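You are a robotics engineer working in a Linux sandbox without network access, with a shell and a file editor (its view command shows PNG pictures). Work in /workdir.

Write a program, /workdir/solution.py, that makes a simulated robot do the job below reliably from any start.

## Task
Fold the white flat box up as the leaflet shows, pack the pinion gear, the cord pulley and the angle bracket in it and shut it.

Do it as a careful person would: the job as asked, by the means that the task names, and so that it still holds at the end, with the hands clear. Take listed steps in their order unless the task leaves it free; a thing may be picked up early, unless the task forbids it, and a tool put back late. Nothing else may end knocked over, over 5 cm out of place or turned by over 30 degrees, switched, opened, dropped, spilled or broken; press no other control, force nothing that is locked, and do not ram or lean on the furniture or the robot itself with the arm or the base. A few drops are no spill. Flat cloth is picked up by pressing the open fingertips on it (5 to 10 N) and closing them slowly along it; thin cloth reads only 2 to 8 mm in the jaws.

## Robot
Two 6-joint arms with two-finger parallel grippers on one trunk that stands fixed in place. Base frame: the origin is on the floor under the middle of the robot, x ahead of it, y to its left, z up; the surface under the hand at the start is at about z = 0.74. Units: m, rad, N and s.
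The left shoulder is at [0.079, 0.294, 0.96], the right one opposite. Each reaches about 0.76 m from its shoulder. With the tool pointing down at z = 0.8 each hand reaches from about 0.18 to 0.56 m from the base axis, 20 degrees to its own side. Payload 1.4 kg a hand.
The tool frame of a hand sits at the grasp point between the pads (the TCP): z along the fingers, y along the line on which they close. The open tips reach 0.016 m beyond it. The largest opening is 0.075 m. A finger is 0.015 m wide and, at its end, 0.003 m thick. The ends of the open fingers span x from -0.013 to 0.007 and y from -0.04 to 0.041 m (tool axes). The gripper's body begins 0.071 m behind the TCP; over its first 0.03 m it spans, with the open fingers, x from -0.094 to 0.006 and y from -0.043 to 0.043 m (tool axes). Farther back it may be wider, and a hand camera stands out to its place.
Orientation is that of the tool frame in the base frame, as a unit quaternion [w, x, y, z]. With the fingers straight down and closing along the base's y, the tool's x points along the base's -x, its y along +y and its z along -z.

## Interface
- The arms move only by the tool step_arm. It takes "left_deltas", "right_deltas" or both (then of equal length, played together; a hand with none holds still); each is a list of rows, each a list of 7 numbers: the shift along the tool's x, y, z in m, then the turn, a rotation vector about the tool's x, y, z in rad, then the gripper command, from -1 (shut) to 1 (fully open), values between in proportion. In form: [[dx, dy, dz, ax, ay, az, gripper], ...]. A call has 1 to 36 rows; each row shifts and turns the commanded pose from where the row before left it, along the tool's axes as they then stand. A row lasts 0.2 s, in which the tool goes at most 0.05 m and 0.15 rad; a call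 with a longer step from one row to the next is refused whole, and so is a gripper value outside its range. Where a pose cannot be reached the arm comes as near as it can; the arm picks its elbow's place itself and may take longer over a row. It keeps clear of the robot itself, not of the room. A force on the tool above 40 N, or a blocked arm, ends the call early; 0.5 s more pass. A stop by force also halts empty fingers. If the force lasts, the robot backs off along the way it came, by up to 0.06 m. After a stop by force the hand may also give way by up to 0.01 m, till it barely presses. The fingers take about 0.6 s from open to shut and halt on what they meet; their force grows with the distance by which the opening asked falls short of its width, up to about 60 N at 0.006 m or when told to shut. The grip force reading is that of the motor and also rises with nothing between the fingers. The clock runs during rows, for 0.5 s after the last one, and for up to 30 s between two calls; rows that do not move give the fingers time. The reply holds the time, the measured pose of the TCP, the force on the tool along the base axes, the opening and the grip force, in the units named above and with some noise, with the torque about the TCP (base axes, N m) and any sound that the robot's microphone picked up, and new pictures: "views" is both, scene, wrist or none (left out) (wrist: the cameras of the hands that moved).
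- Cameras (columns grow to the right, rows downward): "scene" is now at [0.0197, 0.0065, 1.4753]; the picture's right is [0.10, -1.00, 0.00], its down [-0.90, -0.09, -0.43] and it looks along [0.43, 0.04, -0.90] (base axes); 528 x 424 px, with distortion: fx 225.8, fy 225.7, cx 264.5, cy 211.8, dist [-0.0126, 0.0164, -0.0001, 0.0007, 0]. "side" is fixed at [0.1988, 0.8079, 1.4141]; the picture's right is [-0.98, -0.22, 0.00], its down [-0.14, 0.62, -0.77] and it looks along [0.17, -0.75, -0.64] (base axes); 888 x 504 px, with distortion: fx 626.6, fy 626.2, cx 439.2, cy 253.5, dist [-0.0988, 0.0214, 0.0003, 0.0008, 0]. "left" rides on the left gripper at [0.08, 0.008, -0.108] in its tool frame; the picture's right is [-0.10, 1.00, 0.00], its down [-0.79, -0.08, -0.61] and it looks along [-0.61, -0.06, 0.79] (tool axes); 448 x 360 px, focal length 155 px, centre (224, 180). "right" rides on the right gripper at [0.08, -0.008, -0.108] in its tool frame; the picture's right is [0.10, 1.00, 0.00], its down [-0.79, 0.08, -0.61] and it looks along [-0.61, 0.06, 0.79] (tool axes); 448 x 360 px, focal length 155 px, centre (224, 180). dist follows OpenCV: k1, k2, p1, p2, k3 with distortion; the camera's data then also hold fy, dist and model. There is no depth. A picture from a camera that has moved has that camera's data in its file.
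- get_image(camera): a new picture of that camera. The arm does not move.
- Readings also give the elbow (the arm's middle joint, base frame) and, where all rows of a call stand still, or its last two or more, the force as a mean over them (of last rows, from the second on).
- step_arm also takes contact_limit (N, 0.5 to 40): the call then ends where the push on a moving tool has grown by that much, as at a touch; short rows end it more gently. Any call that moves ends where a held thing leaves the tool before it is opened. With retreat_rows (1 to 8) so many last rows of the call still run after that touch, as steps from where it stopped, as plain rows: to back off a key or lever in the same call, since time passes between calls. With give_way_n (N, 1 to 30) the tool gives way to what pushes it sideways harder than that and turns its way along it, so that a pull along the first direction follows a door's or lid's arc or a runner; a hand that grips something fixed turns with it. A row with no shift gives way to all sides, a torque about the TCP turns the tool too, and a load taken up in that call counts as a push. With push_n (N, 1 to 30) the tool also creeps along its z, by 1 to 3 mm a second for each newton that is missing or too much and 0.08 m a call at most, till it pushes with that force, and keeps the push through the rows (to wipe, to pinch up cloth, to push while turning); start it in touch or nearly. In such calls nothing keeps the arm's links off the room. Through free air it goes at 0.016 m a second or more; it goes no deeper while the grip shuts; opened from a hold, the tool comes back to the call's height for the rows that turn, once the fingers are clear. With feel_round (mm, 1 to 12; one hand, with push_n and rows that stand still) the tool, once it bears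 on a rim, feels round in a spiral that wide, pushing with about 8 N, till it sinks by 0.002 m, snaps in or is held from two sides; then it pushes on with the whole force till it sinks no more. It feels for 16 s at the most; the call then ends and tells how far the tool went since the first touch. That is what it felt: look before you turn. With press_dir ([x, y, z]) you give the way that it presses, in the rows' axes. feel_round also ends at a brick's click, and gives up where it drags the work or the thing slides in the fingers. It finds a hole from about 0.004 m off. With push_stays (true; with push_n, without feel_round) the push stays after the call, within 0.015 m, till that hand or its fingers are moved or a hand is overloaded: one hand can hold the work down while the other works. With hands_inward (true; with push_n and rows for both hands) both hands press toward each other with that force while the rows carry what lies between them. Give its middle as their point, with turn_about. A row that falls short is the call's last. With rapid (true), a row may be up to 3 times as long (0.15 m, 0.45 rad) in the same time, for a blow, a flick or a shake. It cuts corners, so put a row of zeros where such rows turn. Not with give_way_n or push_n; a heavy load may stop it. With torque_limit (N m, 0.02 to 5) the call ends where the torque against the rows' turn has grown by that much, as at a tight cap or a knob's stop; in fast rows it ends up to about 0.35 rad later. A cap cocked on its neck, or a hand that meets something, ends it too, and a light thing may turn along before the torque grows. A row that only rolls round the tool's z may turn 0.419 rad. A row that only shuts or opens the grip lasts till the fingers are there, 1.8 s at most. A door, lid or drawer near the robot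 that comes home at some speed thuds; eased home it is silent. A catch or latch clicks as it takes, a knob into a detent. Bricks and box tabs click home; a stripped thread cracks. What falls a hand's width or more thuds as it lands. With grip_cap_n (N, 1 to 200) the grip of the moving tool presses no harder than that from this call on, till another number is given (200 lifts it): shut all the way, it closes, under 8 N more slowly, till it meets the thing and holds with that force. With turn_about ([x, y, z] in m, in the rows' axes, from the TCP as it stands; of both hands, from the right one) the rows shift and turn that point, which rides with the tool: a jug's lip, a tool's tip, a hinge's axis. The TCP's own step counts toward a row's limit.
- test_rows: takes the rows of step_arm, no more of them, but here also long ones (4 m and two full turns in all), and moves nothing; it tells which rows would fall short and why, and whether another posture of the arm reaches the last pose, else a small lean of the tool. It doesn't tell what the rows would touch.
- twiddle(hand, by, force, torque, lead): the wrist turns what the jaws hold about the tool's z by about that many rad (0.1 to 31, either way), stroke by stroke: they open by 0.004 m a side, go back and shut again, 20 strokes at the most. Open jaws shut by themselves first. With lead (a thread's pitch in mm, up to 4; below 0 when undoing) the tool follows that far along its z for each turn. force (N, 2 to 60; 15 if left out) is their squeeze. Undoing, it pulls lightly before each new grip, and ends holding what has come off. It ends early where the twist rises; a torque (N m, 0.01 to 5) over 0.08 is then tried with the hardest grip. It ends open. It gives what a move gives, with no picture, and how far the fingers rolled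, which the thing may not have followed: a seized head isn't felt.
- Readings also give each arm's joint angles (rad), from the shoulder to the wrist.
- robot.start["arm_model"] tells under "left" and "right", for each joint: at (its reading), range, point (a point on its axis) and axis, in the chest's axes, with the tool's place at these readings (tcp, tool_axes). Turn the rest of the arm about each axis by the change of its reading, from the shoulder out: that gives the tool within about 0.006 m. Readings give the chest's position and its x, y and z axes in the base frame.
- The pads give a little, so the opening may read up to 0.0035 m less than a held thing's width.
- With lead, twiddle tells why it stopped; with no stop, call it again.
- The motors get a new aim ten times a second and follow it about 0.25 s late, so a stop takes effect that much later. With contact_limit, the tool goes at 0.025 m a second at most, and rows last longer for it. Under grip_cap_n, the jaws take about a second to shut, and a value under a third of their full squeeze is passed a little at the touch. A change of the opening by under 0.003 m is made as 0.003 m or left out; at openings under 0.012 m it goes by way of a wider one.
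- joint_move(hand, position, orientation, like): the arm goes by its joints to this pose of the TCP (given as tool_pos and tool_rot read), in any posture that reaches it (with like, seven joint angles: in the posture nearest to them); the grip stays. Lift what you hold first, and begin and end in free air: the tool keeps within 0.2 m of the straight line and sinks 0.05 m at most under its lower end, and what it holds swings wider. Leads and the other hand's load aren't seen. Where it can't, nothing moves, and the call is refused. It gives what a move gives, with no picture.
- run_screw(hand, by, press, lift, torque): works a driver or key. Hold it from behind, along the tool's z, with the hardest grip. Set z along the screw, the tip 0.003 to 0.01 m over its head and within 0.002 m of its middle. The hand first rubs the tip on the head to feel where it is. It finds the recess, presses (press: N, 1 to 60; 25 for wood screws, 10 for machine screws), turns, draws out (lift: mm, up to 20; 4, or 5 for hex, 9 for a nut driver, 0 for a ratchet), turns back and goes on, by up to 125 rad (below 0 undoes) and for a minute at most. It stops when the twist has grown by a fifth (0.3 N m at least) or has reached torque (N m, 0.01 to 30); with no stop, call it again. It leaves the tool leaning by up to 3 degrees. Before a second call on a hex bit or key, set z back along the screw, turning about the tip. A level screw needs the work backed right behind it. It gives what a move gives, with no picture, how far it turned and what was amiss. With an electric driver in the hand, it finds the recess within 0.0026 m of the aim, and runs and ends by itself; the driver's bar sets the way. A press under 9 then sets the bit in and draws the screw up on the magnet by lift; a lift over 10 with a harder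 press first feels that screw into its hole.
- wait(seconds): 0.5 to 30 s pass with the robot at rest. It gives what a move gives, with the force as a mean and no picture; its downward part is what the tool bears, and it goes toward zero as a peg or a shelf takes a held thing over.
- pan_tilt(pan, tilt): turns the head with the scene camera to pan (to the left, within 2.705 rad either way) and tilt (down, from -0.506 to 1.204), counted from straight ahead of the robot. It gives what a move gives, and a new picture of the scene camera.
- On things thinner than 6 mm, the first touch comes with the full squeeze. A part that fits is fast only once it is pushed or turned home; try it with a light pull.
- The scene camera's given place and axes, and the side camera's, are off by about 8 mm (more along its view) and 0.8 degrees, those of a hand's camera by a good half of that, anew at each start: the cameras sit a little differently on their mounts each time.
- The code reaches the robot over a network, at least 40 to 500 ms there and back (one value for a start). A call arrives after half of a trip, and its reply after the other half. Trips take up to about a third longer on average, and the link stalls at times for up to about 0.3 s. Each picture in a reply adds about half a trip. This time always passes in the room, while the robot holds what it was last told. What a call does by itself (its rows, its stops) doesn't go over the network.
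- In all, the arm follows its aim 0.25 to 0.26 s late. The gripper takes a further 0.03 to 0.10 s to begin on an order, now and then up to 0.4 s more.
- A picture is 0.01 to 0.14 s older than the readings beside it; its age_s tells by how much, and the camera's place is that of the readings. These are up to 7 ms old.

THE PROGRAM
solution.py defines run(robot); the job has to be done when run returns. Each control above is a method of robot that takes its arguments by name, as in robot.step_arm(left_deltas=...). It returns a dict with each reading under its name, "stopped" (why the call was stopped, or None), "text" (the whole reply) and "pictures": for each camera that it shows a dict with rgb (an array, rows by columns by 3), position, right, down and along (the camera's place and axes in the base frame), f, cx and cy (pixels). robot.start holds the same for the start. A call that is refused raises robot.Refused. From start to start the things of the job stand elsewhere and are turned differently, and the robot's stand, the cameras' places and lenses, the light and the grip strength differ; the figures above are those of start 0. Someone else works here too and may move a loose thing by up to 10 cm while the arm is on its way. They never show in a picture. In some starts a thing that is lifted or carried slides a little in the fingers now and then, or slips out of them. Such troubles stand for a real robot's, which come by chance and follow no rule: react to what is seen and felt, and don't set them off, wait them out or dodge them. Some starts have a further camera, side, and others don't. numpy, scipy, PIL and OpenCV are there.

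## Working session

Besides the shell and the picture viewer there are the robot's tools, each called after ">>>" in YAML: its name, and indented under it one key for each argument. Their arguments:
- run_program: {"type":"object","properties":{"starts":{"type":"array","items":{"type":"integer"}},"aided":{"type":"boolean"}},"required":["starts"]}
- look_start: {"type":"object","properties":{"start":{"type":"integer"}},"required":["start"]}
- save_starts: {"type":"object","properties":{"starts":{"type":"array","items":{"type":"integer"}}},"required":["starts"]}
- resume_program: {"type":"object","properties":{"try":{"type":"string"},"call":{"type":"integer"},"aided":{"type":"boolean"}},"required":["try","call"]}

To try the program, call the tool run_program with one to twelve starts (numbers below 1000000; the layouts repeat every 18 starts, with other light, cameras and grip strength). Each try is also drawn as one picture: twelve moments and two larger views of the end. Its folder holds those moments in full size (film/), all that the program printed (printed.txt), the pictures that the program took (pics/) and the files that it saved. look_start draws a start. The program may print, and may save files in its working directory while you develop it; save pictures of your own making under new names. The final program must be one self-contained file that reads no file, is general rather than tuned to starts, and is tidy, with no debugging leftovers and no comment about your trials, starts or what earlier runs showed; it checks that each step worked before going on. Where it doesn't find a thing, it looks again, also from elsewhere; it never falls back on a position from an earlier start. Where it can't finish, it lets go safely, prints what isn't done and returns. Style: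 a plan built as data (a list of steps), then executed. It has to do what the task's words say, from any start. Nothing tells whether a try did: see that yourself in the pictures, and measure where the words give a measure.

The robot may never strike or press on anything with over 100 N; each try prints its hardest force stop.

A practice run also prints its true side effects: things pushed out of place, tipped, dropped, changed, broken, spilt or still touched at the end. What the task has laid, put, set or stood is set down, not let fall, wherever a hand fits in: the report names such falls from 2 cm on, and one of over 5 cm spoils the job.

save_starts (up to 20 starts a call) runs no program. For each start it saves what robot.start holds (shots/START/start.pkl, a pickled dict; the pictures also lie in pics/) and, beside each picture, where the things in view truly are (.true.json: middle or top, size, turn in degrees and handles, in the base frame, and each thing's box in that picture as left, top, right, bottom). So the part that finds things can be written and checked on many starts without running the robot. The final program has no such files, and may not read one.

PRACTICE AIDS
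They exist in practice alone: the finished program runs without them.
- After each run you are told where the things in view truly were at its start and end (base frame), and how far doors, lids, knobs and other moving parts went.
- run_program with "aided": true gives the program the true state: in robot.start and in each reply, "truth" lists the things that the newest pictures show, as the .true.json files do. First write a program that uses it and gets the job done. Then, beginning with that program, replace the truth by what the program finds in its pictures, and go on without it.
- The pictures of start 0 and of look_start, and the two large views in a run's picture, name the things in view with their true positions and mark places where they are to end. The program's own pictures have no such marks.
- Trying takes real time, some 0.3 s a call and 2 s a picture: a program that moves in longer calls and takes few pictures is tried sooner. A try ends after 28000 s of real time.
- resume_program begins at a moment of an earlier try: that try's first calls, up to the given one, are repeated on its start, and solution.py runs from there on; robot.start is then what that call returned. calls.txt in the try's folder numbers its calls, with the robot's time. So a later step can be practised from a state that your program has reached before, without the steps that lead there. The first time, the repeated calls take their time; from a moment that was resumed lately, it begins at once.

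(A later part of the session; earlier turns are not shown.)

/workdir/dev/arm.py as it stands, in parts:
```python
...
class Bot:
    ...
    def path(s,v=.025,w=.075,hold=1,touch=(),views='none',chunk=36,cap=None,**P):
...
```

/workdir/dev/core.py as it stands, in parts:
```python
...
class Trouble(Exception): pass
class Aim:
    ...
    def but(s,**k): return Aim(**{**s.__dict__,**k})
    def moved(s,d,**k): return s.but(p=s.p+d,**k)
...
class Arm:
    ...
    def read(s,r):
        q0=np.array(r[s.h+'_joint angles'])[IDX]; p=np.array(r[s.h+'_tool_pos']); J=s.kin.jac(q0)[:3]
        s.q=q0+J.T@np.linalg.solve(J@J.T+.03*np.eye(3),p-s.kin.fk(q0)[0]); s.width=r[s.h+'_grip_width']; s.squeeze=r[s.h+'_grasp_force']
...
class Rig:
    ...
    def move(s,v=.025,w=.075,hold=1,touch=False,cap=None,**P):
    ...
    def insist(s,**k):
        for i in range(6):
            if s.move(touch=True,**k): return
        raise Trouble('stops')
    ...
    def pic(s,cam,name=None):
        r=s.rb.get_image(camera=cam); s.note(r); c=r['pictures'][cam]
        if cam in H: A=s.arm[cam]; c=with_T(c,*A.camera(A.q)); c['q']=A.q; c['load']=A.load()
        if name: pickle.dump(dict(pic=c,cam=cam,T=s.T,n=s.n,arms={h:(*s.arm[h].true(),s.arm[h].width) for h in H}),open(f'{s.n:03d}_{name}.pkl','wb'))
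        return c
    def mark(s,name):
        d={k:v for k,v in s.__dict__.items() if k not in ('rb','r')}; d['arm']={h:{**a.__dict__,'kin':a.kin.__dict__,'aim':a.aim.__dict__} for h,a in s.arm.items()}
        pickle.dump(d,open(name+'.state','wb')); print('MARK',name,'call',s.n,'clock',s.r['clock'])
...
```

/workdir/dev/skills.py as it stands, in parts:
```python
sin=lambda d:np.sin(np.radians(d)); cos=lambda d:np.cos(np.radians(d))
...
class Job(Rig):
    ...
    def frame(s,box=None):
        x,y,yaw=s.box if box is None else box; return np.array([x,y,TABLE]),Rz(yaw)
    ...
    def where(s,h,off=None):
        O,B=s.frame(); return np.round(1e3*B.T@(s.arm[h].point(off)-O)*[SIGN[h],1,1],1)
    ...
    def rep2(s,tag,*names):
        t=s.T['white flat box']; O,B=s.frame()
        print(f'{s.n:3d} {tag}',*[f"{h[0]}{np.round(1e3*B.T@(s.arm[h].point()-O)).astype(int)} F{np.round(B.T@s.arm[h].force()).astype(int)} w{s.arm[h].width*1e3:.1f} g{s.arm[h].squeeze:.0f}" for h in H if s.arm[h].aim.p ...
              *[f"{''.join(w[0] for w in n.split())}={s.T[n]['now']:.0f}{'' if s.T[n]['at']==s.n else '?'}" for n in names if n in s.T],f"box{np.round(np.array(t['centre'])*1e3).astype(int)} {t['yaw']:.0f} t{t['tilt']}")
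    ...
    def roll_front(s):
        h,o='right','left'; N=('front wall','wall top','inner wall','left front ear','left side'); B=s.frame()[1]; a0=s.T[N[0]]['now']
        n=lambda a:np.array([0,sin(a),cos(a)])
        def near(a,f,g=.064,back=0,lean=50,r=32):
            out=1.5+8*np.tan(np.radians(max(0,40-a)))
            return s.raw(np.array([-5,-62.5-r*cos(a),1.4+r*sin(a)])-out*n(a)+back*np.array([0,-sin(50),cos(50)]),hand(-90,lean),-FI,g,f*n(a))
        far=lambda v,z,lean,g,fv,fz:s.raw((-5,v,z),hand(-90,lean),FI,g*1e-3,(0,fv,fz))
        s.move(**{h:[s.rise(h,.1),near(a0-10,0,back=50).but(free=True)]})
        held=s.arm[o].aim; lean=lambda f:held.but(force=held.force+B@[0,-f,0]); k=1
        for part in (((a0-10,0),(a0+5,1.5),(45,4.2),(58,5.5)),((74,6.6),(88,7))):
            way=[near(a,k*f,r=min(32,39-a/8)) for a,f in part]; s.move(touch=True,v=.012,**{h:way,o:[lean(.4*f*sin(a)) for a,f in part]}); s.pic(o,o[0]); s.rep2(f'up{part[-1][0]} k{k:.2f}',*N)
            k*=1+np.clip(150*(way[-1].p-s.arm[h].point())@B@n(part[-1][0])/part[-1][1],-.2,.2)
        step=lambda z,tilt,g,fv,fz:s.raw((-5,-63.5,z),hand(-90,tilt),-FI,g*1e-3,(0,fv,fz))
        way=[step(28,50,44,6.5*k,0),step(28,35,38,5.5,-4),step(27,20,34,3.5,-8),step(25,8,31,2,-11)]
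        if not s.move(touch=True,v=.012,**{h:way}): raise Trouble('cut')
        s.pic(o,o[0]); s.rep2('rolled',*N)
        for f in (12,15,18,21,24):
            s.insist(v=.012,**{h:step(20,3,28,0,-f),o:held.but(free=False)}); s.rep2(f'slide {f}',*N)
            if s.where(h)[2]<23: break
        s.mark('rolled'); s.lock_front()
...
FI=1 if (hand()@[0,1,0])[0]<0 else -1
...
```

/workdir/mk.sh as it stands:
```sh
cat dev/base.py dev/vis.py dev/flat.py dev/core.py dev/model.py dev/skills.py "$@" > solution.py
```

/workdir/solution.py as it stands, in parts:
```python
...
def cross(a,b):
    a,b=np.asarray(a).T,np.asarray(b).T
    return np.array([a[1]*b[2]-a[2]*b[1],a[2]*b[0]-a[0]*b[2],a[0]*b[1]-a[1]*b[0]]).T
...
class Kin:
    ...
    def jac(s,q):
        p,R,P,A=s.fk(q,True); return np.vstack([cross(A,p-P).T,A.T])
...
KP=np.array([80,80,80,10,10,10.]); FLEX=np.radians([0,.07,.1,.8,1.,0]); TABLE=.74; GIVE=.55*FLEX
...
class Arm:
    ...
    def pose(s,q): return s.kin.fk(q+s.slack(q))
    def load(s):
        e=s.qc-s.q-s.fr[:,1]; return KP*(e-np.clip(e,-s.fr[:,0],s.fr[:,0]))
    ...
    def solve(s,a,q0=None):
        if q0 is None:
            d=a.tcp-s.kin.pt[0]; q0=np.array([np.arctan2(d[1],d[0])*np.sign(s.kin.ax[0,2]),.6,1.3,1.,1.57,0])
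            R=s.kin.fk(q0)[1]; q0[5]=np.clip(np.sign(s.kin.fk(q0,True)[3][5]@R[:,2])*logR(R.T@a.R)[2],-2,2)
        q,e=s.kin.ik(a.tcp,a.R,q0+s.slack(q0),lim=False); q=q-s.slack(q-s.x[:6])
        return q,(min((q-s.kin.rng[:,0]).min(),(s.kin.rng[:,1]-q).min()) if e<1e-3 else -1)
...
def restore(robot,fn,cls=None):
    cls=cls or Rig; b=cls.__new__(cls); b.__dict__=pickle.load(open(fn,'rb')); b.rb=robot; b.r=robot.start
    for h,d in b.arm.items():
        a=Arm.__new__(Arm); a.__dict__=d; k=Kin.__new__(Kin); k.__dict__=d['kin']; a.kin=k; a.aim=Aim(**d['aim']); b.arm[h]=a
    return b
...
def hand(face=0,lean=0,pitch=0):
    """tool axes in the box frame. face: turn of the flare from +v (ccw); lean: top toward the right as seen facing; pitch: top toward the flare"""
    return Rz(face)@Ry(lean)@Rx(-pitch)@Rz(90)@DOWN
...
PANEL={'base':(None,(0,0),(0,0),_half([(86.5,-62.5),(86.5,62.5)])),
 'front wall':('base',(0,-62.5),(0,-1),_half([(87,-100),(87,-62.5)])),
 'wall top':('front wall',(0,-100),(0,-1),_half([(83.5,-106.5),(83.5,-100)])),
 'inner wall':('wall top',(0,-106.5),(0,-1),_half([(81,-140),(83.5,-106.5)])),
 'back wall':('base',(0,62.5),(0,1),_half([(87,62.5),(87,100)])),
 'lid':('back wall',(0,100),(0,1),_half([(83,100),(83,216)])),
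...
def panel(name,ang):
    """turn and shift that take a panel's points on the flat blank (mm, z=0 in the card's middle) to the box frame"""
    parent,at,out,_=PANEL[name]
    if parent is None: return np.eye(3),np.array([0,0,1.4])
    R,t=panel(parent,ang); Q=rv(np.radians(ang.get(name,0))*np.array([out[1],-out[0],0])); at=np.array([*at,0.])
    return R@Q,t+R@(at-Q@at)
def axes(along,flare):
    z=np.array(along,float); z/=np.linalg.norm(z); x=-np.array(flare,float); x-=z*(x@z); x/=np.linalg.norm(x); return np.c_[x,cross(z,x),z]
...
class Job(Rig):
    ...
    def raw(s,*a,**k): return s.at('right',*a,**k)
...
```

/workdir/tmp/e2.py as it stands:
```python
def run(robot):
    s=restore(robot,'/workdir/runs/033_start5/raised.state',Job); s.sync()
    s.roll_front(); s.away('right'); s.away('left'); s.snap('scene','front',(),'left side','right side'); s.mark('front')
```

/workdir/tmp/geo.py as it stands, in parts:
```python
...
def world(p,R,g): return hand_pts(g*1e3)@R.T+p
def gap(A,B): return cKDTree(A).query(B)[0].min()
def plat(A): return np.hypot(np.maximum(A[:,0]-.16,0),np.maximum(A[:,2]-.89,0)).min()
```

>>> resume_program:
  try: "033_start5"
  call: 126
  aided: true

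```text
start 5: the program ran to its end; ended at 312 s after 20 calls; force stops 0; side effects: flatbox front is still touched; flatbox inner is still touched; picture: runs/037_start5/film.png
truly, at the start (base frame, m): white flat box middle [0.326, -0.022, 0.741], turned -68.0 degrees; pinion gear middle [0.318, 0.199, 0.751], turned 121.0 degrees; white flat box inside top [0.327, -0.022, 0.743], turned -68.0 degrees; cord pulley middle [0.202, -0.224, 0.75], turned 76.0 degrees; angle bracket middle [0.3, -0.235, 0.751], turned 76.0 degrees; white flat box left side middle [0.286, 0.075, 0.741], turned to 0.0 degrees (shut 90.0, open 0.0); white flat box left back ear middle [0.361, 0.105, 0.741], turned to 0.0 degrees (shut 90.0, open 0.0); white flat box right front ear middle [0.289, -0.15, 0.741], turned to 0.0 degrees (shut 90.0, open 0.0); white flat box back wall middle [0.401, 0.008, 0.741], turned to -0.0 degrees (shut 90.0, open 0.0); white flat box left front ear middle [0.21, 0.044, 0.741], turned to 0.0 degrees (shut 90.0, open 0.0); white flat box left lid wing middle [0.438, 0.126, 0.741], turned to 0.0 degrees (shut 90.0, open 0.0); white flat box right side middle [0.365, -0.12, 0.741], turned to 0.0 degrees (shut 90.0, open 0.0); white flat box lid middle [0.472, 0.037, 0.741], turned to -0.0 degrees (shut 90.0, open 0.0); white flat box front wall middle [0.25, -0.053, 0.741], turned to -0.0 degrees (shut 90.0, open 0.0); white flat box wall top middle [0.23, -0.061, 0.741], turned to -0.0 degrees (shut 90.0, open 0.0); white flat box right back ear middle [0.44, -0.089, 0.741], turned to 0.0 degrees (shut 90.0, open 0.0)
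truly, at the end (base frame, m): white flat box middle [0.316, -0.238, 0.92], turned 0.0 degrees; pinion gear middle [0.332, 0.37, 0.751], turned 121.0 degrees; white flat box inside top [0.316, -0.236, 0.922], turned 0.0 degrees; cord pulley middle [0.202, -0.224, 0.75], turned 76.0 degrees; angle bracket middle [0.3, -0.235, 0.751], turned 76.0 degrees; white flat box inner wall middle [0.315, -0.282, 0.948], turned to 56.5 degrees (shut 90.0, open 0.0); white flat box front wall middle [0.315, -0.3, 0.943], turned to 86.1 degrees (shut 90.0, open 0.0); white flat box wall top middle [0.314, -0.297, 0.962], turned to 85.3 degrees (shut 90.0, open 0.0); white flat box left front ear middle [0.251, -0.296, 0.941], turned to 89.2 degrees (shut 90.0, open 0.0); white flat box left side middle [0.229, -0.236, 0.936], turned to 89.1 degrees (shut 90.0, open 0.0); white flat box right side middle [0.402, -0.237, 0.941], turned to 89.1 degrees (shut 90.0, open 0.0); white flat box left back ear middle [0.25, -0.172, 0.932], turned to 75.2 degrees (shut 90.0, open 0.0); white flat box back wall middle [0.316, -0.157, 0.914], turned to -1.8 degrees (shut 90.0, open 0.0); white flat box right back ear middle [0.382, -0.172, 0.936], turned to 73.9 degrees (shut 90.0, open 0.0); white flat box lid middle [0.317, -0.082, 0.905], turned to -1.1 degrees (shut 90.0, open 0.0); white flat box left lid wing middle [0.222, -0.079, 0.902], turned to 0.2 degrees (shut 90.0, open 0.0)
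truly, parts that move: white flat box left side turns from 90 (shut) to 0 (open) degrees: 0 at the start, 0 to 90 on the way, 89.1 at the end; white flat box left back ear turns from 90 (shut) to 0 (open) degrees: 0 at the start, 0 to 75.3 on the way, 75.2 at the end; white flat box right front ear turns from 90 (shut) to 0 (open) degrees: 0 at the start, 0 to 100.7 on the way, 89.2 at the end; white flat box back wall turns from 90 (shut) to 0 (open) degrees: -0 at the start, -1.8 to 10.2 on the way, -1.8 at the end; white flat box left front ear turns from 90 (shut) to 0 (open) degrees: 0 at the start, 0 to 100.7 on the way, 89.2 at the end; white flat box left lid wing turns from 90 (shut) to 0 (open) degrees: 0 at the start, 0 to 0.2 on the way, 0.2 at the end; white flat box right side turns from 90 (shut) to 0 (open) degrees: 0 at the start, 0 to 90 on the way, 89.1 at the end; white flat box lid turns from 90 (shut) to 0 (open) degrees: -0 at the start, -1.1 to 4 on the way, -1.1 at the end
129 up58 k1.00 l[-13  33   3] F[  1  -1 -18] w0.0 g41 r[ -6 -78  28] F[0 4 2] w64.4 g2 fw=63 wt=56 iw=1 lfe=83 ls=81 box[370 -14 742] -2 t0
131 up88 k0.93 l[-13  33   2] F[  1  -2 -18] w0.0 g42 r[ -7 -62  31] F[ 0  7 -2] w64.4 g2 fw=92 wt=52 iw=1 lfe=101 ls=81 box[370 -14 741] -2 t0
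133 rolled l[-13  33   2] F[  1  -2 -18] w0.0 g41 r[ -6 -61  30] F[ -1   3 -17] w32.0 g3 fw=92 wt=56 iw=49 lfe=101 ls=82 box[370 -14 741] -2 t0
134 slide 12 l[-11  35   3] F[  0   0 -20] w0.0 g42 r[-11 -65   1] F[ 0 -1 -5] w29.2 g1 fw=88 wt=97 iw=51 lfe=89 ls=90 box[370 -14 741] -2 t0
MARK rolled call 134 clock 296.2
137 pry8 25.7 l[ -9 122  53] F[0 0 1] w0.0 g41 r[ -9 -58  44] F[ -1  -1 -13] w28.4 g24 fw=91 wt=96 iw=52 lfe=90 ls=90 box[371 -13 742] -2 t0
139 pry17 24.6 l[ -9 122  53] F[0 0 1] w0.0 g41 r[ -9 -50  57] F[  0  -1 -16] w28.8 g32 fw=91 wt=96 iw=52 lfe=91 ls=90 box[372 -12 748] -1 t6
141 pry24 24.2 l[ -9 122  53] F[0 0 1] w0.0 g41 r[ -8 -45  66] F[  0  -2 -16] w29.2 g34 fw=91 wt=96 iw=52 lfe=91 ls=90 box[372 -11 752] -1 t10
MARK pried call 141 clock 304.2
143 free l[ -9 122  53] F[0 0 1] w0.0 g41 r[ -6 -61  90] F[1 0 3] w29.9 g2 fw=87 wt=88 iw=57 lfe=89 ls=90 box[374 -21 770] -2 t13
146 front left side=89 right side=89 box[ 316 -238  920] 0 t4
MARK front call 146 clock 312.1
```

```bash
cd /workdir && python3 - <<'E'
s=open('dev/skills.py').read()
i=s.index("        way=[step(28,50,44"); j=s.index("FI=1 if")
new='''        if not s.move(touch=True,v=.012,**{h:[step(27,57,50,6.2*k,0),step(27,57,31,5.5*k,0)]}): raise Trouble('cut')
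        s.rep2('narrow',*N)
        for x in ((28,44,28,1.5,-8),(28,31,25.6,-1.5,-14),(28,13,21.4,0,-14),(26,0,16,1,-13),(22,-5,9,0,-14),(20,-8,6,0,-18)):
            s.insist(v=.012,hold=2,**{h:step(*x),o:held.but(free=False)}); s.pic(o,o[0]); s.rep2(f'roll{x}',*N)
        s.mark('pinched'); a=step(s.where(h)[2],0,9,0,-5).but(off=TIP+[0,-FI*.0045,0]); b=a.but(grip=.024,force=(0,0,0))
        s.move(touch=True,**{h:[a,b,None,b.moved(.05*UP)]}); s.pic(h,h[0]); s.rep2('free',*N)
'''
s=s[:i]+new+s[j:]
s=s.replace("((74,6.6),(88,7))):","((74,6.3),(85,6.5))):")
open('dev/skills.py','w').write(s)
E
sh mk.sh tmp/e2.py && python3 tmp/fake.py 5 2>&1 | tail -30; grep -h "ls=\|side" runs/033_start5/printed.txt runs/031_start5/printed.txt | head
```

```text
tight at call 145 hands/platform/table/commanded [ 51. 104.  10.  53.] roll_front 476
fake ok 30 s
129 up l[-13  33   3] F[  1  -2 -18] w0.0 g41 r[ -5 -70  29] F[ 0 10 -3] w46.4 g17 fw=74 wt=51 iw=1 lfe=86 ls=81 box[370 -14 741] -2 t0
130 roll55 l[-15  32   5] F[0 0 0] w0.0 g41 r[ -5 -47  55] F[0 0 0] w36.4 g0 fw=47 wt=46 iw=-0 lfe=79 ls=81 box[371  14 742] -2 t0
132 roll42 l[-14  34   2] F[  1  -1 -20] w0.0 g41 r[ -5 -33  32] F[ 0  0 -1] w33.5 g0 fw=43 wt=48 iw=-0 lfe=78 ls=81 box[371  14 741] -2 t0
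134 roll33 l[-12  35   3] F[  1  -1 -21] w0.0 g41 r[ -9 -43  14] F[0 0 0] w33.5 g0 fw=43 wt=48 iw=-0 lfe=78 ls=81 box[371  14 741] -2 t0
136 roll25 l[-12  35   3] F[  1   0 -21] w0.0 g41 r[ -9 -46   9] F[ 0  0 -5] w27.7 g0 fw=28 wt=53 iw=-0 lfe=78 ls=81 box[371  14 741] -2 t0
138 roll20 l[-12  35   3] F[  1   0 -21] w0.0 g41 r[ -7 -48   9] F[  0   0 -10] w21.6 g4 fw=26 wt=62 iw=2 lfe=78 ls=81 box[371  14 741] -2 t0
140 pinch l[-12  35   3] F[  1   0 -21] w0.0 g41 r[ -7 -59  12] F[  0   0 -10] w15.8 g12 fw=30 wt=68 iw=2 lfe=78 ls=81 box[371  14 741] -2 t0
142 shut l[-12  35   3] F[  1   0 -21] w0.0 g41 r[ -7 -54  23] F[  1   0 -14] w6.8 g54 fw=53 wt=50 iw=-5 lfe=79 ls=80 box[371  14 741] -2 t0
144 down l[-12  35   3] F[  1   0 -21] w0.0 g41 r[ -7 -53  23] F[  1   0 -27] w6.8 g54 fw=52 wt=50 iw=-5 lfe=79 ls=80 box[371  14 741] -2 t0
146 free l[-12  35   3] F[  1   0 -21] w0.0 g41 r[ -4 -54  70] F[ 0 -1  2] w24.8 g0 fw=43 wt=44 iw=-1 lfe=78 ls=80 box[372  14 741] -2 t0
```

>>> resume_program:
  try: "033_start5"
  call: 126
  aided: true

```text
start 5: the program ran to its end; ended at 314 s after 23 calls; force stops 0; side effects: none; picture: runs/038_start5/film.png
truly, at the start (base frame, m): white flat box middle [0.326, -0.022, 0.741], turned -68.0 degrees; pinion gear middle [0.318, 0.199, 0.751], turned 121.0 degrees; white flat box inside top [0.327, -0.022, 0.743], turned -68.0 degrees; cord pulley middle [0.202, -0.224, 0.75], turned 76.0 degrees; angle bracket middle [0.3, -0.235, 0.751], turned 76.0 degrees; white flat box left side middle [0.286, 0.075, 0.741], turned to 0.0 degrees (shut 90.0, open 0.0); white flat box left back ear middle [0.361, 0.105, 0.741], turned to 0.0 degrees (shut 90.0, open 0.0); white flat box right front ear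 middle [0.289, -0.15, 0.741], turned to 0.0 degrees (shut 90.0, open 0.0); white flat box back wall middle [0.401, 0.008, 0.741], turned to -0.0 degrees (shut 90.0, open 0.0); white flat box left front ear middle [0.21, 0.044, 0.741], turned to 0.0 degrees (shut 90.0, open 0.0); white flat box left lid wing middle [0.438, 0.126, 0.741], turned to 0.0 degrees (shut 90.0, open 0.0); white flat box right side middle [0.365, -0.12, 0.741], turned to 0.0 degrees (shut 90.0, open 0.0); white flat box lid middle [0.472, 0.037, 0.741], turned to -0.0 degrees (shut 90.0, open 0.0); white flat box front wall middle [0.25, -0.053, 0.741], turned to -0.0 degrees (shut 90.0, open 0.0); white flat box wall top middle [0.23, -0.061, 0.741], turned to -0.0 degrees (shut 90.0, open 0.0); white flat box right back ear middle [0.44, -0.089, 0.741], turned to 0.0 degrees (shut 90.0, open 0.0)
truly, at the end (base frame, m): white flat box middle [0.368, -0.007, 0.742], turned -2.0 degrees; pinion gear middle [0.332, 0.37, 0.751], turned 121.0 degrees; white flat box inside top [0.368, -0.005, 0.743], turned -2.0 degrees; cord pulley middle [0.202, -0.224, 0.75], turned 76.0 degrees; angle bracket middle [0.3, -0.235, 0.751], turned 76.0 degrees; white flat box lid flap middle [0.376, 0.222, 0.742], turned to 0.1 degrees (shut 90.0, open 0.0); white flat box left lid wing middle [0.278, 0.156, 0.742], turned to 0.2 degrees (shut 90.0, open 0.0); white flat box lid middle [0.373, 0.15, 0.742], turned to -0.0 degrees (shut 90.0, open 0.0); white flat box wall top middle [0.365, -0.092, 0.773], turned to 57.1 degrees (shut 90.0, open 0.0); white flat box inner wall middle [0.366, -0.078, 0.789], turned to 30.8 degrees (shut 90.0, open 0.0); white flat box front wall middle [0.365, -0.082, 0.756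], turned to 49.7 degrees (shut 90.0, open 0.0); white flat box left front ear middle [0.301, -0.066, 0.761], turned to 83.9 degrees (shut 90.0, open 0.0); white flat box left back ear middle [0.303, 0.06, 0.761], turned to 75.3 degrees (shut 90.0, open 0.0); white flat box right lid wing middle [0.469, 0.149, 0.742], turned to 0.1 degrees (shut 90.0, open 0.0); white flat box back wall middle [0.371, 0.074, 0.742], turned to 0.0 degrees (shut 90.0, open 0.0); white flat box right back ear middle [0.438, 0.056, 0.761], turned to 74.0 degrees (shut 90.0, open 0.0)
truly, parts that move: white flat box left side turns from 90 (shut) to 0 (open) degrees: 0 at the start, 0 to 90.2 on the way, 87 at the end; white flat box left back ear turns from 90 (shut) to 0 (open) degrees: 0 at the start, 0 to 75.3 on the way, 75.3 at the end; white flat box right front ear turns from 90 (shut) to 0 (open) degrees: 0 at the start, 0 to 99.2 on the way, 82.8 at the end; white flat box back wall turns from 90 (shut) to 0 (open) degrees: -0 at the start, -0 to 0.4 on the way, 0 at the end; white flat box left front ear turns from 90 (shut) to 0 (open) degrees: 0 at the start, 0 to 99 on the way, 83.9 at the end; white flat box left lid wing turns from 90 (shut) to 0 (open) degrees: 0 at the start, 0 to 0.2 on the way, 0.2 at the end; white flat box right side turns from 90 (shut) to 0 (open) degrees: 0 at the start, 0 to 90.1 on the way, 85.7 at the end; white flat box lid turns from 90 (shut) to 0 (open) degrees: -0 at the start, -0 to -0 on the way, -0 at the end
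129 up58 k1.00 l[-13  33   3] F[  1  -1 -18] w0.0 g41 r[ -6 -78  28] F[0 4 3] w64.4 g3 fw=62 wt=56 iw=1 lfe=83 ls=81 box[370 -14 742] -2 t0
131 up85 k0.93 l[-13  33   2] F[  1  -2 -18] w0.0 g42 r[ -7 -64  31] F[ 0  6 -1] w64.4 g2 fw=89 wt=53 iw=1 lfe=95 ls=81 box[370 -14 741] -2 t0
132 narrow l[-13  33   3] F[  1  -2 -18] w0.0 g41 r[ -3 -62  29] F[0 4 1] w31.7 g1 fw=92 wt=52 iw=1 lfe=99 ls=81 box[370 -14 741] -2 t0
134 roll(28, 44, 28, 1.5, -8) l[-11  35   3] F[  0   0 -20] w0.0 g41 r[ -5 -66  24] F[ 0  2 -8] w28.8 g1 fw=86 wt=74 iw=5 lfe=96 ls=83 box[370 -14 741] -2 t0
136 roll(28, 31, 25.6, -1.5, -14) l[-11  35   3] F[  0   0 -20] w0.0 g41 r[ -6 -69  23] F[ -1   0 -16] w26.6 g3 fw=82 wt=96 iw=10 lfe=89 ls=90 box[370 -14 741] -2 t0
138 roll(28, 13, 21.4, 0, -14) l[-11  35   3] F[  0   0 -20] w0.0 g41 r[ -6 -66  31] F[ -1   2 -21] w21.2 g3 fw=83 wt=95 iw=14 lfe=89 ls=90 box[370 -14 741] -2 t0
140 roll(26, 0, 16, 1, -13) l[-11  35   3] F[  0   0 -20] w0.0 g41 r[ -6 -62  30] F[ -1   1 -18] w17.6 g10 fw=88 wt=98 iw=32 lfe=89 ls=90 box[370 -14 741] -2 t0
142 roll(22, -5, 9, 0, -14) l[-11  35   3] F[  0   0 -20] w0.0 g41 r[ -6 -61  29] F[ -1   0 -18] w13.0 g36 fw=89 wt=98 iw=57 lfe=89 ls=90 box[370 -14 741] -2 t0
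144 roll(20, -8, 6, 0, -18) l[-11  35   3] F[  0   0 -21] w0.0 g41 r[ -7 -59  29] F[ -1   0 -25] w13.3 g55 fw=89 wt=98 iw=57 lfe=89 ls=90 box[370 -14 741] -2 t0
MARK pinched call 144 clock 304.6
146 free l[-11  35   3] F[  0   0 -20] w0.0 g42 r[ -4 -62  79] F[0 0 2] w23.8 g0 fw=50 wt=57 iw=31 lfe=84 ls=87 box[371 -14 741] -2 t0
149 front left side=87? right side=86? box[368  -7 742] -2 t0
MARK front call 149 clock 313.6
```

```bash
cd /workdir && cat tmp/geo.py && cat > tmp/srch.py <<'E'
import sys; sys.path.insert(0,'/workdir/tmp'); import geo,pickle,itertools,numpy as np
G={'__name__':'s'}; exec(open('/workdir/solution.py').read(),G); globals().update({k:v for k,v in G.items() if not k.startswith('__')})
class R0: start=pickle.load(open('/workdir/shots/5/start.pkl','rb'))
s=restore(R0,'/workdir/runs/033_start5/raised.state',Job); s.box=np.array([.37,-.02,0])
def W(h,a):
    A=s.arm[h]; q,m=A.solve(a)
    if m<.08: return None
    return [geo.world(*A.pose(x),a.grip) for x in (q,q+A.kin.jac(q).T@np.r_[a.force,cross(a.R@a.off,a.force)]/KP)]
for uR in (0,35):
  r=W('right',s.raw((uR,-59,15),hand(-90),0,.009,(0,0,-5))); out=[]
  for uL,face,lean,pitch in itertools.product((-72,-60,72),(-130,-110,-90,-70,-50),(-20,-30,-40),(-30,-15,0,20)):
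    a=s.raw((uL,-57,41),hand(face,lean,pitch),0,0,(0,0,-18)); l=W('left',a)
    if l: out.append((round(1e3*min(geo.gap(x,y) for x in r for y in l)),uL,face,lean,pitch,round(np.degrees(np.arccos(-a.R[2,2])))))
  print(uR,sorted(out)[::-1][:6],sorted(o for o in out if o[-1]<37)[::-1][:5])
E
python3 tmp/srch.py
```

```text
# hand shape as points, for clearance checks in the dry run
import numpy as np
from scipy.spatial import cKDTree
def _box(lo,hi,n=5): return np.stack(np.meshgrid(*[np.linspace(a,b,max(2,int((b-a)/12)+1)) for a,b in zip(lo,hi)]),-1).reshape(-1,3)
def hand_pts(g):
    P=[]
    for z in np.arange(16.5,-72,-6):
        x0=np.interp(-z,[-16.5,6,26,45,71],[-4,-24,-45,-90,-94]); t=np.interp(-z,[-16.5,8,45,71],[2.5,7,24,24])
        for x in np.linspace(x0,5,max(2,int((5-x0)/10))):
            for y in (0,t): P+=[(x,min(g/2+y,max(43,g/2+3)),z),(x,-min(g/2+y,max(43,g/2+3)),z)]
    return np.vstack([P,_box((-94,-46,-101),(6,46,-71)),_box((-76,-32,-215),(-12,32,-101)),_box((72,-19,-128),(98,19,-102)),_box((0,-8,-135),(72,8,-120))])*1e-3
def world(p,R,g): return hand_pts(g*1e3)@R.T+p
def gap(A,B): return cKDTree(A).query(B)[0].min()
def plat(A): return np.hypot(np.maximum(A[:,0]-.16,0),np.maximum(A[:,2]-.89,0)).min()
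0 [(15, -72, -50, -40, 20, 44), (10, -60, -50, -40, 20, 44), (6, -72, -70, -40, -30, 48), (5, -72, -70, -40, -15, 42), (5, -72, -110, -30, -30, 41), (4, -60, -50, -30, 20, 36)] [(4, -60, -50, -30, 20, 36), (4, -72, -50, -30, 20, 36), (3, -72, -50, -30, 0, 30), (3, -72, -70, -30, -15, 33), (3, -72, -90, -20, -15, 25)]
35 [(26, -72, -50, -40, -30, 48), (21, -72, -70, -40, -30, 48), (20, -72, -50, -40, -15, 42), (17, -60, -50, -40, -30, 48), (16, -72, -90, -40, -30, 48), (14, -60, -50, -40, 20, 44)] [(7, -72, -50, -30, 0, 30), (5, -60, -50, -30, 20, 36), (5, -72, -70, -30, 0, 30), (4, -60, -50, -20, 20, 28), (4, -60, -70, -30, 0, 30)]
```

```bash
cd /workdir && python3 - <<'E'
s=open('dev/skills.py').read()
i=s.index("        if not s.move(touch=True,v=.012,**{h:[step(27,57,50"); j=s.index("FI=1 if")
new='''        if not s.move(touch=True,v=.012,**{h:[step(27,55,50,6.2*k,0),step(27,55,37,5.5*k,0)]}): raise Trouble('cut')
        s.rep2('narrow',*N)
        for x in ((28,38,34,1.5,-7),(28,25,31,-1.5,-12),(26,8,29,-1,-11),(22,0,26,0,-9),(20,0,17,0,-6),(20,0,6,0,-5)):
            s.insist(v=.012,hold=2,**{h:step(*x),o:held.but(free=False)}); s.pic(o,o[0]); s.rep2(f'roll{x}',*N)
        s.mark('pinched'); s.lock_front()
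    def lock_front(s):
        h,o='right','left'; N=('front wall','wall top','inner wall','left front ear','left side'); B=s.frame()[1]; u,v,z=s.where(h); L=40.4-z; held=s.arm[o].aim
        pry=lambda t,g:s.raw((u,v,40.4),hand(-90,-t),grip=g,force=(0,0,-12),off=TIP+[0,-FI*g/2,-L*1e-3])
        s.insist(**{o:[held.but(force=(0,0,0)),held.moved(B@[0,.03,.05],force=(0,0,0)),held.moved(B@[0,.09,.05],force=(0,0,0))]})
        for t in (8,16,24):
            g=(7.5+L*sin(t))/cos(t); s.insist(hold=2,**{h:pry(t,g*1e-3)}); s.pic(o,o[0]); s.rep2(f'pry{t} {g:.1f}',*N)
        s.mark('pried'); a=pry(24,g*1e-3+.012); b=pry(5,.026).but(force=(0,0,0)).moved(B@[0,-.004,0])
        s.move(touch=True,**{h:[a,None,b,b.moved(.05*UP)]}); s.pic(h,h[0]); s.rep2('free',*N)
'''
s=s[:i]+new+s[j:]
open('dev/skills.py','w').write(s)
E
sh mk.sh tmp/e2.py && python3 tmp/fake.py 5 2>&1 | tail -30
```

```text
fake ok 36 s
```

>>> resume_program:
  try: "033_start5"
  call: 126
  aided: true

```text
start 5: the program ran to its end; ended at 321 s after 30 calls; force stops 0; side effects: none; picture: runs/039_start5/film.png
truly, at the start (base frame, m): white flat box middle [0.326, -0.022, 0.741], turned -68.0 degrees; pinion gear middle [0.318, 0.199, 0.751], turned 121.0 degrees; white flat box inside top [0.327, -0.022, 0.743], turned -68.0 degrees; cord pulley middle [0.202, -0.224, 0.75], turned 76.0 degrees; angle bracket middle [0.3, -0.235, 0.751], turned 76.0 degrees; white flat box left side middle [0.286, 0.075, 0.741], turned to 0.0 degrees (shut 90.0, open 0.0); white flat box left back ear middle [0.361, 0.105, 0.741], turned to 0.0 degrees (shut 90.0, open 0.0); white flat box right front ear middle [0.289, -0.15, 0.741], turned to 0.0 degrees (shut 90.0, open 0.0);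 white flat box back wall middle [0.401, 0.008, 0.741], turned to -0.0 degrees (shut 90.0, open 0.0); white flat box left front ear middle [0.21, 0.044, 0.741], turned to 0.0 degrees (shut 90.0, open 0.0); white flat box left lid wing middle [0.438, 0.126, 0.741], turned to 0.0 degrees (shut 90.0, open 0.0); white flat box right side middle [0.365, -0.12, 0.741], turned to 0.0 degrees (shut 90.0, open 0.0); white flat box lid middle [0.472, 0.037, 0.741], turned to -0.0 degrees (shut 90.0, open 0.0); white flat box front wall middle [0.25, -0.053, 0.741], turned to -0.0 degrees (shut 90.0, open 0.0); white flat box wall top middle [0.23, -0.061, 0.741], turned to -0.0 degrees (shut 90.0, open 0.0); white flat box right back ear middle [0.44, -0.089, 0.741], turned to 0.0 degrees (shut 90.0, open 0.0)
truly, at the end (base frame, m): white flat box middle [0.373, -0.008, 0.741], turned -3.0 degrees; pinion gear middle [0.332, 0.37, 0.751], turned 121.0 degrees; white flat box inside top [0.373, -0.007, 0.743], turned -3.0 degrees; cord pulley middle [0.202, -0.224, 0.75], turned 76.0 degrees; angle bracket middle [0.3, -0.235, 0.751], turned 76.0 degrees; white flat box lid flap middle [0.383, 0.22, 0.742], turned to 0.1 degrees (shut 90.0, open 0.0); white flat box left lid wing middle [0.284, 0.155, 0.742], turned to 0.2 degrees (shut 90.0, open 0.0); white flat box lid middle [0.38, 0.149, 0.741], turned to 0.0 degrees (shut 90.0, open 0.0); white flat box wall top middle [0.37, -0.068, 0.779], turned to 77.1 degrees (shut 90.0, open 0.0); white flat box left front ear middle [0.306, -0.065, 0.76], turned to 89.5 degrees (shut 90.0, open 0.0); white flat box front wall middle [0.37, -0.071, 0.76], turned to 89.3 degrees (shut 90.0, open 0.0); white flat box inner wall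 middle [0.37, -0.064, 0.762], turned to 101.5 degrees (shut 90.0, open 0.0); white flat box left back ear middle [0.309, 0.059, 0.76], turned to 75.2 degrees (shut 90.0, open 0.0); white flat box right lid wing middle [0.475, 0.147, 0.742], turned to 0.1 degrees (shut 90.0, open 0.0); white flat box back wall middle [0.376, 0.073, 0.741], turned to -0.0 degrees (shut 90.0, open 0.0); white flat box right back ear middle [0.442, 0.054, 0.761], turned to 73.9 degrees (shut 90.0, open 0.0)
truly, parts that move: white flat box left side turns from 90 (shut) to 0 (open) degrees: 0 at the start, 0 to 90.1 on the way, 89 at the end; white flat box left back ear turns from 90 (shut) to 0 (open) degrees: 0 at the start, 0 to 75.3 on the way, 75.2 at the end; white flat box right front ear turns from 90 (shut) to 0 (open) degrees: 0 at the start, 0 to 99.3 on the way, 89.4 at the end; white flat box back wall turns from 90 (shut) to 0 (open) degrees: -0 at the start, -0 to 0.6 on the way, -0 at the end; white flat box left front ear turns from 90 (shut) to 0 (open) degrees: 0 at the start, 0 to 98.9 on the way, 89.5 at the end; white flat box left lid wing turns from 90 (shut) to 0 (open) degrees: 0 at the start, 0 to 0.2 on the way, 0.2 at the end; white flat box right side turns from 90 (shut) to 0 (open) degrees: 0 at the start, 0 to 90.1 on the way, 87.8 at the end; white flat box lid turns from 90 (shut) to 0 (open) degrees: -0 at the start, -0 to -0 on the way, 0 at the end
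129 up58 k1.00 l[-13  34   3] F[  1  -1 -19] w0.0 g41 r[ -5 -78  29] F[0 4 3] w64.4 g2 fw=62 wt=56 iw=1 lfe=83 ls=81 box[370 -14 742] -2 t1
131 up85 k0.92 l[-13  33   3] F[  1  -2 -18] w0.0 g41 r[ -6 -64  32] F[ 0  6 -1] w64.4 g2 fw=89 wt=53 iw=1 lfe=95 ls=81 box[370 -14 741] -2 t0
132 narrow l[-13  34   3] F[  1  -2 -18] w0.0 g41 r[ -4 -62  29] F[0 4 0] w37.4 g1 fw=92 wt=52 iw=1 lfe=99 ls=81 box[370 -14 741] -2 t0
134 roll(28, 38, 34, 1.5, -7) l[-12  34   3] F[  0   0 -20] w0.0 g42 r[ -5 -66  23] F[ 0  1 -7] w34.6 g1 fw=87 wt=76 iw=6 lfe=97 ls=84 box[370 -14 741] -2 t0
136 roll(28, 25, 31, -1.5, -12) l[-12  34   3] F[  0   1 -20] w0.0 g42 r[ -6 -69  22] F[ -1   0 -15] w32.0 g3 fw=82 wt=95 iw=12 lfe=89 ls=90 box[370 -14 741] -2 t0
138 roll(26, 8, 29, -1, -11) l[-12  34   3] F[  0   0 -20] w0.0 g41 r[ -6 -69  29] F[ -1   0 -17] w28.8 g1 fw=83 wt=92 iw=22 lfe=89 ls=90 box[370 -14 741] -2 t0
140 roll(22, 0, 26, 0, -9) l[-12  34   3] F[  0   0 -20] w0.0 g42 r[ -6 -64  19] F[ 0  0 -9] w25.6 g2 fw=88 wt=98 iw=43 lfe=89 ls=90 box[370 -14 741] -2 t0
142 roll(20, 0, 17, 0, -6) l[-12  34   3] F[  0   0 -20] w0.0 g41 r[ -4 -64  18] F[ 0  0 -5] w18.7 g14 fw=88 wt=98 iw=58 lfe=89 ls=90 box[370 -14 741] -2 t0
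144 roll(20, 0, 6, 0, -5) l[-12  34   3] F[  0   0 -20] w0.0 g42 r[ -4 -59  18] F[ 0 -1 -5] w15.8 g43 fw=90 wt=83 iw=78 lfe=90 ls=90 box[370 -14 741] -2 t0
MARK pinched call 144 clock 304.6
147 pry8 10.7 l[-10 123  52] F[0 1 2] w0.0 g41 r[ -5 -54  40] F[ -1   0 -13] w15.8 g36 fw=91 wt=76 iw=88 lfe=93 ls=89 box[372 -10 741] -1 t0
149 pry16 14.2 l[-10 123  52] F[0 1 2] w0.0 g41 r[ -5 -56  40] F[  0   1 -10] w15.1 g8 fw=91 wt=70 iw=107 lfe=90 ls=89 box[372  -9 741] -1 t0
151 pry24 18.2 l[-10 123  52] F[0 1 2] w0.0 g41 r[ -4 -55  31] F[ 0  2 -6] w19.1 g11 fw=91 wt=73 iw=107 lfe=90 ls=89 box[373  -6 741] -2 t0
MARK pried call 151 clock 312.8
153 free l[-10 123  52] F[0 1 2] w0.0 g41 r[ -5 -62  89] F[1 0 3] w27.0 g0 fw=89 wt=77 iw=102 lfe=90 ls=89 box[373  -8 741] -3 t0
156 front left side=89? right side=88? box[373  -8 741] -3 t0
MARK front call 156 clock 320.6
```

```bash
cd /workdir && cat > tmp/srch.py <<'E'
import sys; sys.path.insert(0,'/workdir/tmp'); import geo,pickle,itertools,numpy as np
G={'__name__':'s'}; exec(open('/workdir/solution.py').read(),G); globals().update({k:v for k,v in G.items() if not k.startswith('__')})
class R0: start=pickle.load(open('/workdir/shots/5/start.pkl','rb'))
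s=restore(R0,'/workdir/runs/039_start5/front.state',Job)
import cv2
BASE={'front wall':90,'wall top':90,'inner wall':90,'left side':90,'right side':90,**{f'{a} {b} ear':85 for a in H for b in ('front','back')}}
def clear(P,ang,skip):
    O,B=s.frame(); P=(P-O)@B*1e3; best=99
    for n in PANEL:
        if n in skip: continue
        Q,t=panel(n,ang); L=(P-t)@Q; poly=np.array(PANEL[n][3]); lo,hi=poly.min(0),poly.max(0)
        d=np.linalg.norm(np.c_[np.maximum(np.maximum(lo-L[:,:2],L[:,:2]-hi),0),L[:,2]],axis=1).min(); best=min(best,d)
    return best
E
cat > tmp/s1.py <<'E'
exec(open('/workdir/tmp/srch.py').read())
out=[]
for box in ((.37,-.03,0),(.34,0,-90)):
  s.box=np.array(box)
  for h,u,beta,side,fl,(e0,e1) in itertools.product(H if box[2]==0 else ['right'],(-55,55),(20,35,50,70,90),(-1,1),(1,-1),((35,35),(55,35),(55,55),(90,55),(90,90))):
    if beta==90 and side==1: continue
    z=np.array([side*cos(beta),-sin(beta),0]); R=axes(z,fl*np.array([side*sin(beta),cos(beta),0])); A=s.arm[h]; q=None; top=-1
    for f in range(0,171,10):
        e=e0+(e1-e0)*min(1,f/130); b=min(e,55+(e-55)*.4); ang={**BASE,'back wall':b,'lid':e-b,'lid flap':f}; Q,t=panel('lid flap',ang)
        a=s.raw(Q@[u,232,0]+t,Q@R,0,0); q,m=A.solve(a,q)
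        if m<.06: why='j%d'%np.argmin(np.minimum(q-A.kin.rng[:,0],A.kin.rng[:,1]-q)) if m>-1 else 'reach'; break
        P=geo.world(*A.pose(q),.003)
        if geo.plat(P)<.03: why='plat'; break
        if P[:,2].min()<.745: why='table'; break
        if clear(P,ang,['lid flap'])<3: why='box'; break
        top=f
    if top>=100: out.append((top,why,box[2],h,u,beta,side,fl,e0,e1))
for o in sorted(out)[::-1][:40]: print(o)
print([o for o in sorted(out)[::-1] if o[2]==0 and o[3]=='left'][:10])
E
time python3 tmp/s1.py
```

```text
(130, 'j3', 0, 'left', 55, 50, 1, 1, 55, 35)
(130, 'j3', 0, 'left', 55, 50, 1, 1, 35, 35)
(120, 'j3', 0, 'right', 55, 70, 1, 1, 90, 55)
(120, 'j3', -90, 'right', 55, 20, -1, 1, 55, 35)
(120, 'j3', -90, 'right', -55, 70, -1, 1, 90, 55)
(110, 'j3', 0, 'right', 55, 50, 1, 1, 90, 55)
(110, 'j3', 0, 'right', -55, 90, -1, -1, 90, 55)
(110, 'j3', -90, 'right', 55, 90, -1, 1, 90, 55)
(110, 'j3', -90, 'right', -55, 50, -1, 1, 90, 55)
(100, 'j3', 0, 'left', 55, 70, 1, 1, 55, 35)
(100, 'j3', 0, 'left', 55, 70, 1, 1, 35, 35)
(100, 'j3', 0, 'left', 55, 50, 1, 1, 55, 55)
(100, 'j3', -90, 'right', 55, 70, -1, 1, 90, 55)
(100, 'j3', -90, 'right', 55, 70, -1, -1, 90, 55)
(100, 'j3', -90, 'right', 55, 50, -1, 1, 90, 55)
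(100, 'j3', -90, 'right', 55, 50, -1, -1, 90, 55)
(100, 'j3', -90, 'right', 55, 35, -1, 1, 90, 55)
(100, 'j3', -90, 'right', 55, 20, -1, 1, 90, 55)
(100, 'j3', -90, 'right', 55, 20, -1, 1, 55, 55)
[(130, 'j3', 0, 'left', 55, 50, 1, 1, 55, 35), (130, 'j3', 0, 'left', 55, 50, 1, 1, 35, 35), (100, 'j3', 0, 'left', 55, 70, 1, 1, 55, 35), (100, 'j3', 0, 'left', 55, 70, 1, 1, 35, 35), (100, 'j3', 0, 'left', 55, 50, 1, 1, 55, 55)]
real	0m4.797s
user	0m4.784s
sys	0m0.070s
```

```bash
cd /workdir && cat > tmp/s1.py <<'E'
exec(open('/workdir/tmp/srch.py').read())
out=[]; s.box=np.array((.37,-.03,0)); h='left'; A=s.arm[h]
for k,n in ((1,'right lid wing'),(-1,'left lid wing')):
  out=[]
  for beta,fl,e in itertools.product((10,20,30,45),(1,-1),(18,35,50,70,90)):
    z=np.array([-k*sin(beta),-cos(beta),0]); R=axes(z,fl*np.array([k*cos(beta),-sin(beta),0])); q=None; top=-1; why=''
    for f in range(0,151,10):
        b=min(e,55+(e-55)*.4); ang={**BASE,'back wall':b,'lid':e-b,n:f}; Q,t=panel(n,ang)
        a=s.raw(Q@[k*100,192,0]+t,Q@R,0,0); q,m=A.solve(a,q)
        if m<.06: why='j%d'%np.argmin(np.minimum(q-A.kin.rng[:,0],A.kin.rng[:,1]-q)) if m>-1 else 'reach'; break
        P=geo.world(*A.pose(q),.003)
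        if geo.plat(P)<.03: why='plat'; break
        if P[:,2].min()<.745: why='table'; break
        if clear(P,ang,[n])<3: why='box'; break
        top=f
    if top>=0: out.append(f'b{beta} f{fl} e{e}:{top}{why}')
  print(n,out)
E
python3 tmp/s1.py
```

```text
right lid wing ['b10 f1 e35:130j5', 'b10 f1 e50:130box']
left lid wing ['b30 f-1 e90:50j5']
```

```bash
cd /workdir && cat > tmp/s1.py <<'E'
exec(open('/workdir/tmp/srch.py').read())
print(np.degrees(s.arm['left'].kin.rng).round().tolist())
def best(A,a,q):
    if q is not None: return A.solve(a,q)
    d=a.tcp-a.R[:,2]*.19-A.kin.pt[0]; az=np.arctan2(d[1],d[0])*np.sign(A.kin.ax[0,2])
    return max((A.solve(a,np.array([az,.6,1.3,j3,j4,j5])) for j3 in (0,1.) for j4 in (1.57,) for j5 in (-1.5,0,1.5)),key=lambda r:r[1])
for box,h in (((.37,-.03,0),'left'),((.37,-.03,0),'right'),((.34,0,-90),'right')):
 s.box=np.array(box); A=s.arm[h]
 for k,n in ((1,'right lid wing'),(-1,'left lid wing')):
  out=[]
  for fl,beta,e in itertools.product((1,-1),(10,25,45,65),(18,50,90)):
    z=np.array([-k*sin(beta),-cos(beta),0]); R=axes(z,fl*np.array([k*cos(beta),-sin(beta),0])); q=None; st=''
    for f in range(0,121,20):
        b=min(e,55+(e-55)*.4); ang={**BASE,'back wall':b,'lid':e-b,n:f}; Q,t=panel(n,ang)
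        a=s.raw(Q@[k*100,192,0]+t,Q@R,0,0); q,m=best(A,a,q); P=geo.world(*A.pose(q),.003)
        c=('%d'%np.argmin(np.minimum(q-A.kin.rng[:,0],A.kin.rng[:,1]-q)) if m>-1 else 'r') if m<.06 else 'p' if geo.plat(P)<.03 else 't' if P[:,2].min()<.745 else 'b' if clear(P,ang,[n])<2.5 else '.'
        if c in 'r012345': q=None
        st+=c
    if st.count('.')>=3: out.append(f'f{fl} b{beta} e{e}:{st}')
  print(box[2],h,n,out)
E
python3 tmp/s1.py
```

```text
[[-148.0, 173.0], [-88.0, 118.0], [2.0, 175.0], [-88.0, 88.0], [2.0, 178.0], [-118.0, 118.0]]
0 left right lid wing ['f1 b10 e18:33.....', 'f1 b10 e50:.......', 'f1 b25 e18:rr3....', 'f1 b25 e50:rrr3...', 'f1 b45 e18:rrr3...', 'f1 b65 e18:rrrr...', 'f-1 b45 e18:r43....', 'f-1 b65 e18:rrr3...']
0 left left lid wing ['f1 b10 e18:r55p...', 'f1 b10 e50:55.....', 'f1 b10 e90:5p.....', 'f1 b25 e18:r32p...', 'f1 b25 e50:5pp....', 'f1 b45 e18:rr2p...', 'f1 b45 e50:2ppp...', 'f1 b65 e18:r3pp...', 'f-1 b45 e18:r32....', 'f-1 b65 e18:rr2p...']
0 right right lid wing ['f-1 b45 e90:rrr3...', 'f-1 b65 e90:rr4r...']
0 right left lid wing ['f-1 b45 e50:rpp...r', 'f-1 b45 e90:pppp...', 'f-1 b65 e50:3ppp...', 'f-1 b65 e90:pppp...']
-90 right right lid wing ['f-1 b45 e50:r3....r', 'f-1 b45 e90:.......', 'f-1 b65 e50:r......', 'f-1 b65 e90:.......']
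-90 right left lid wing ['f-1 b45 e90:rrr....', 'f-1 b65 e90:rr43...']
```

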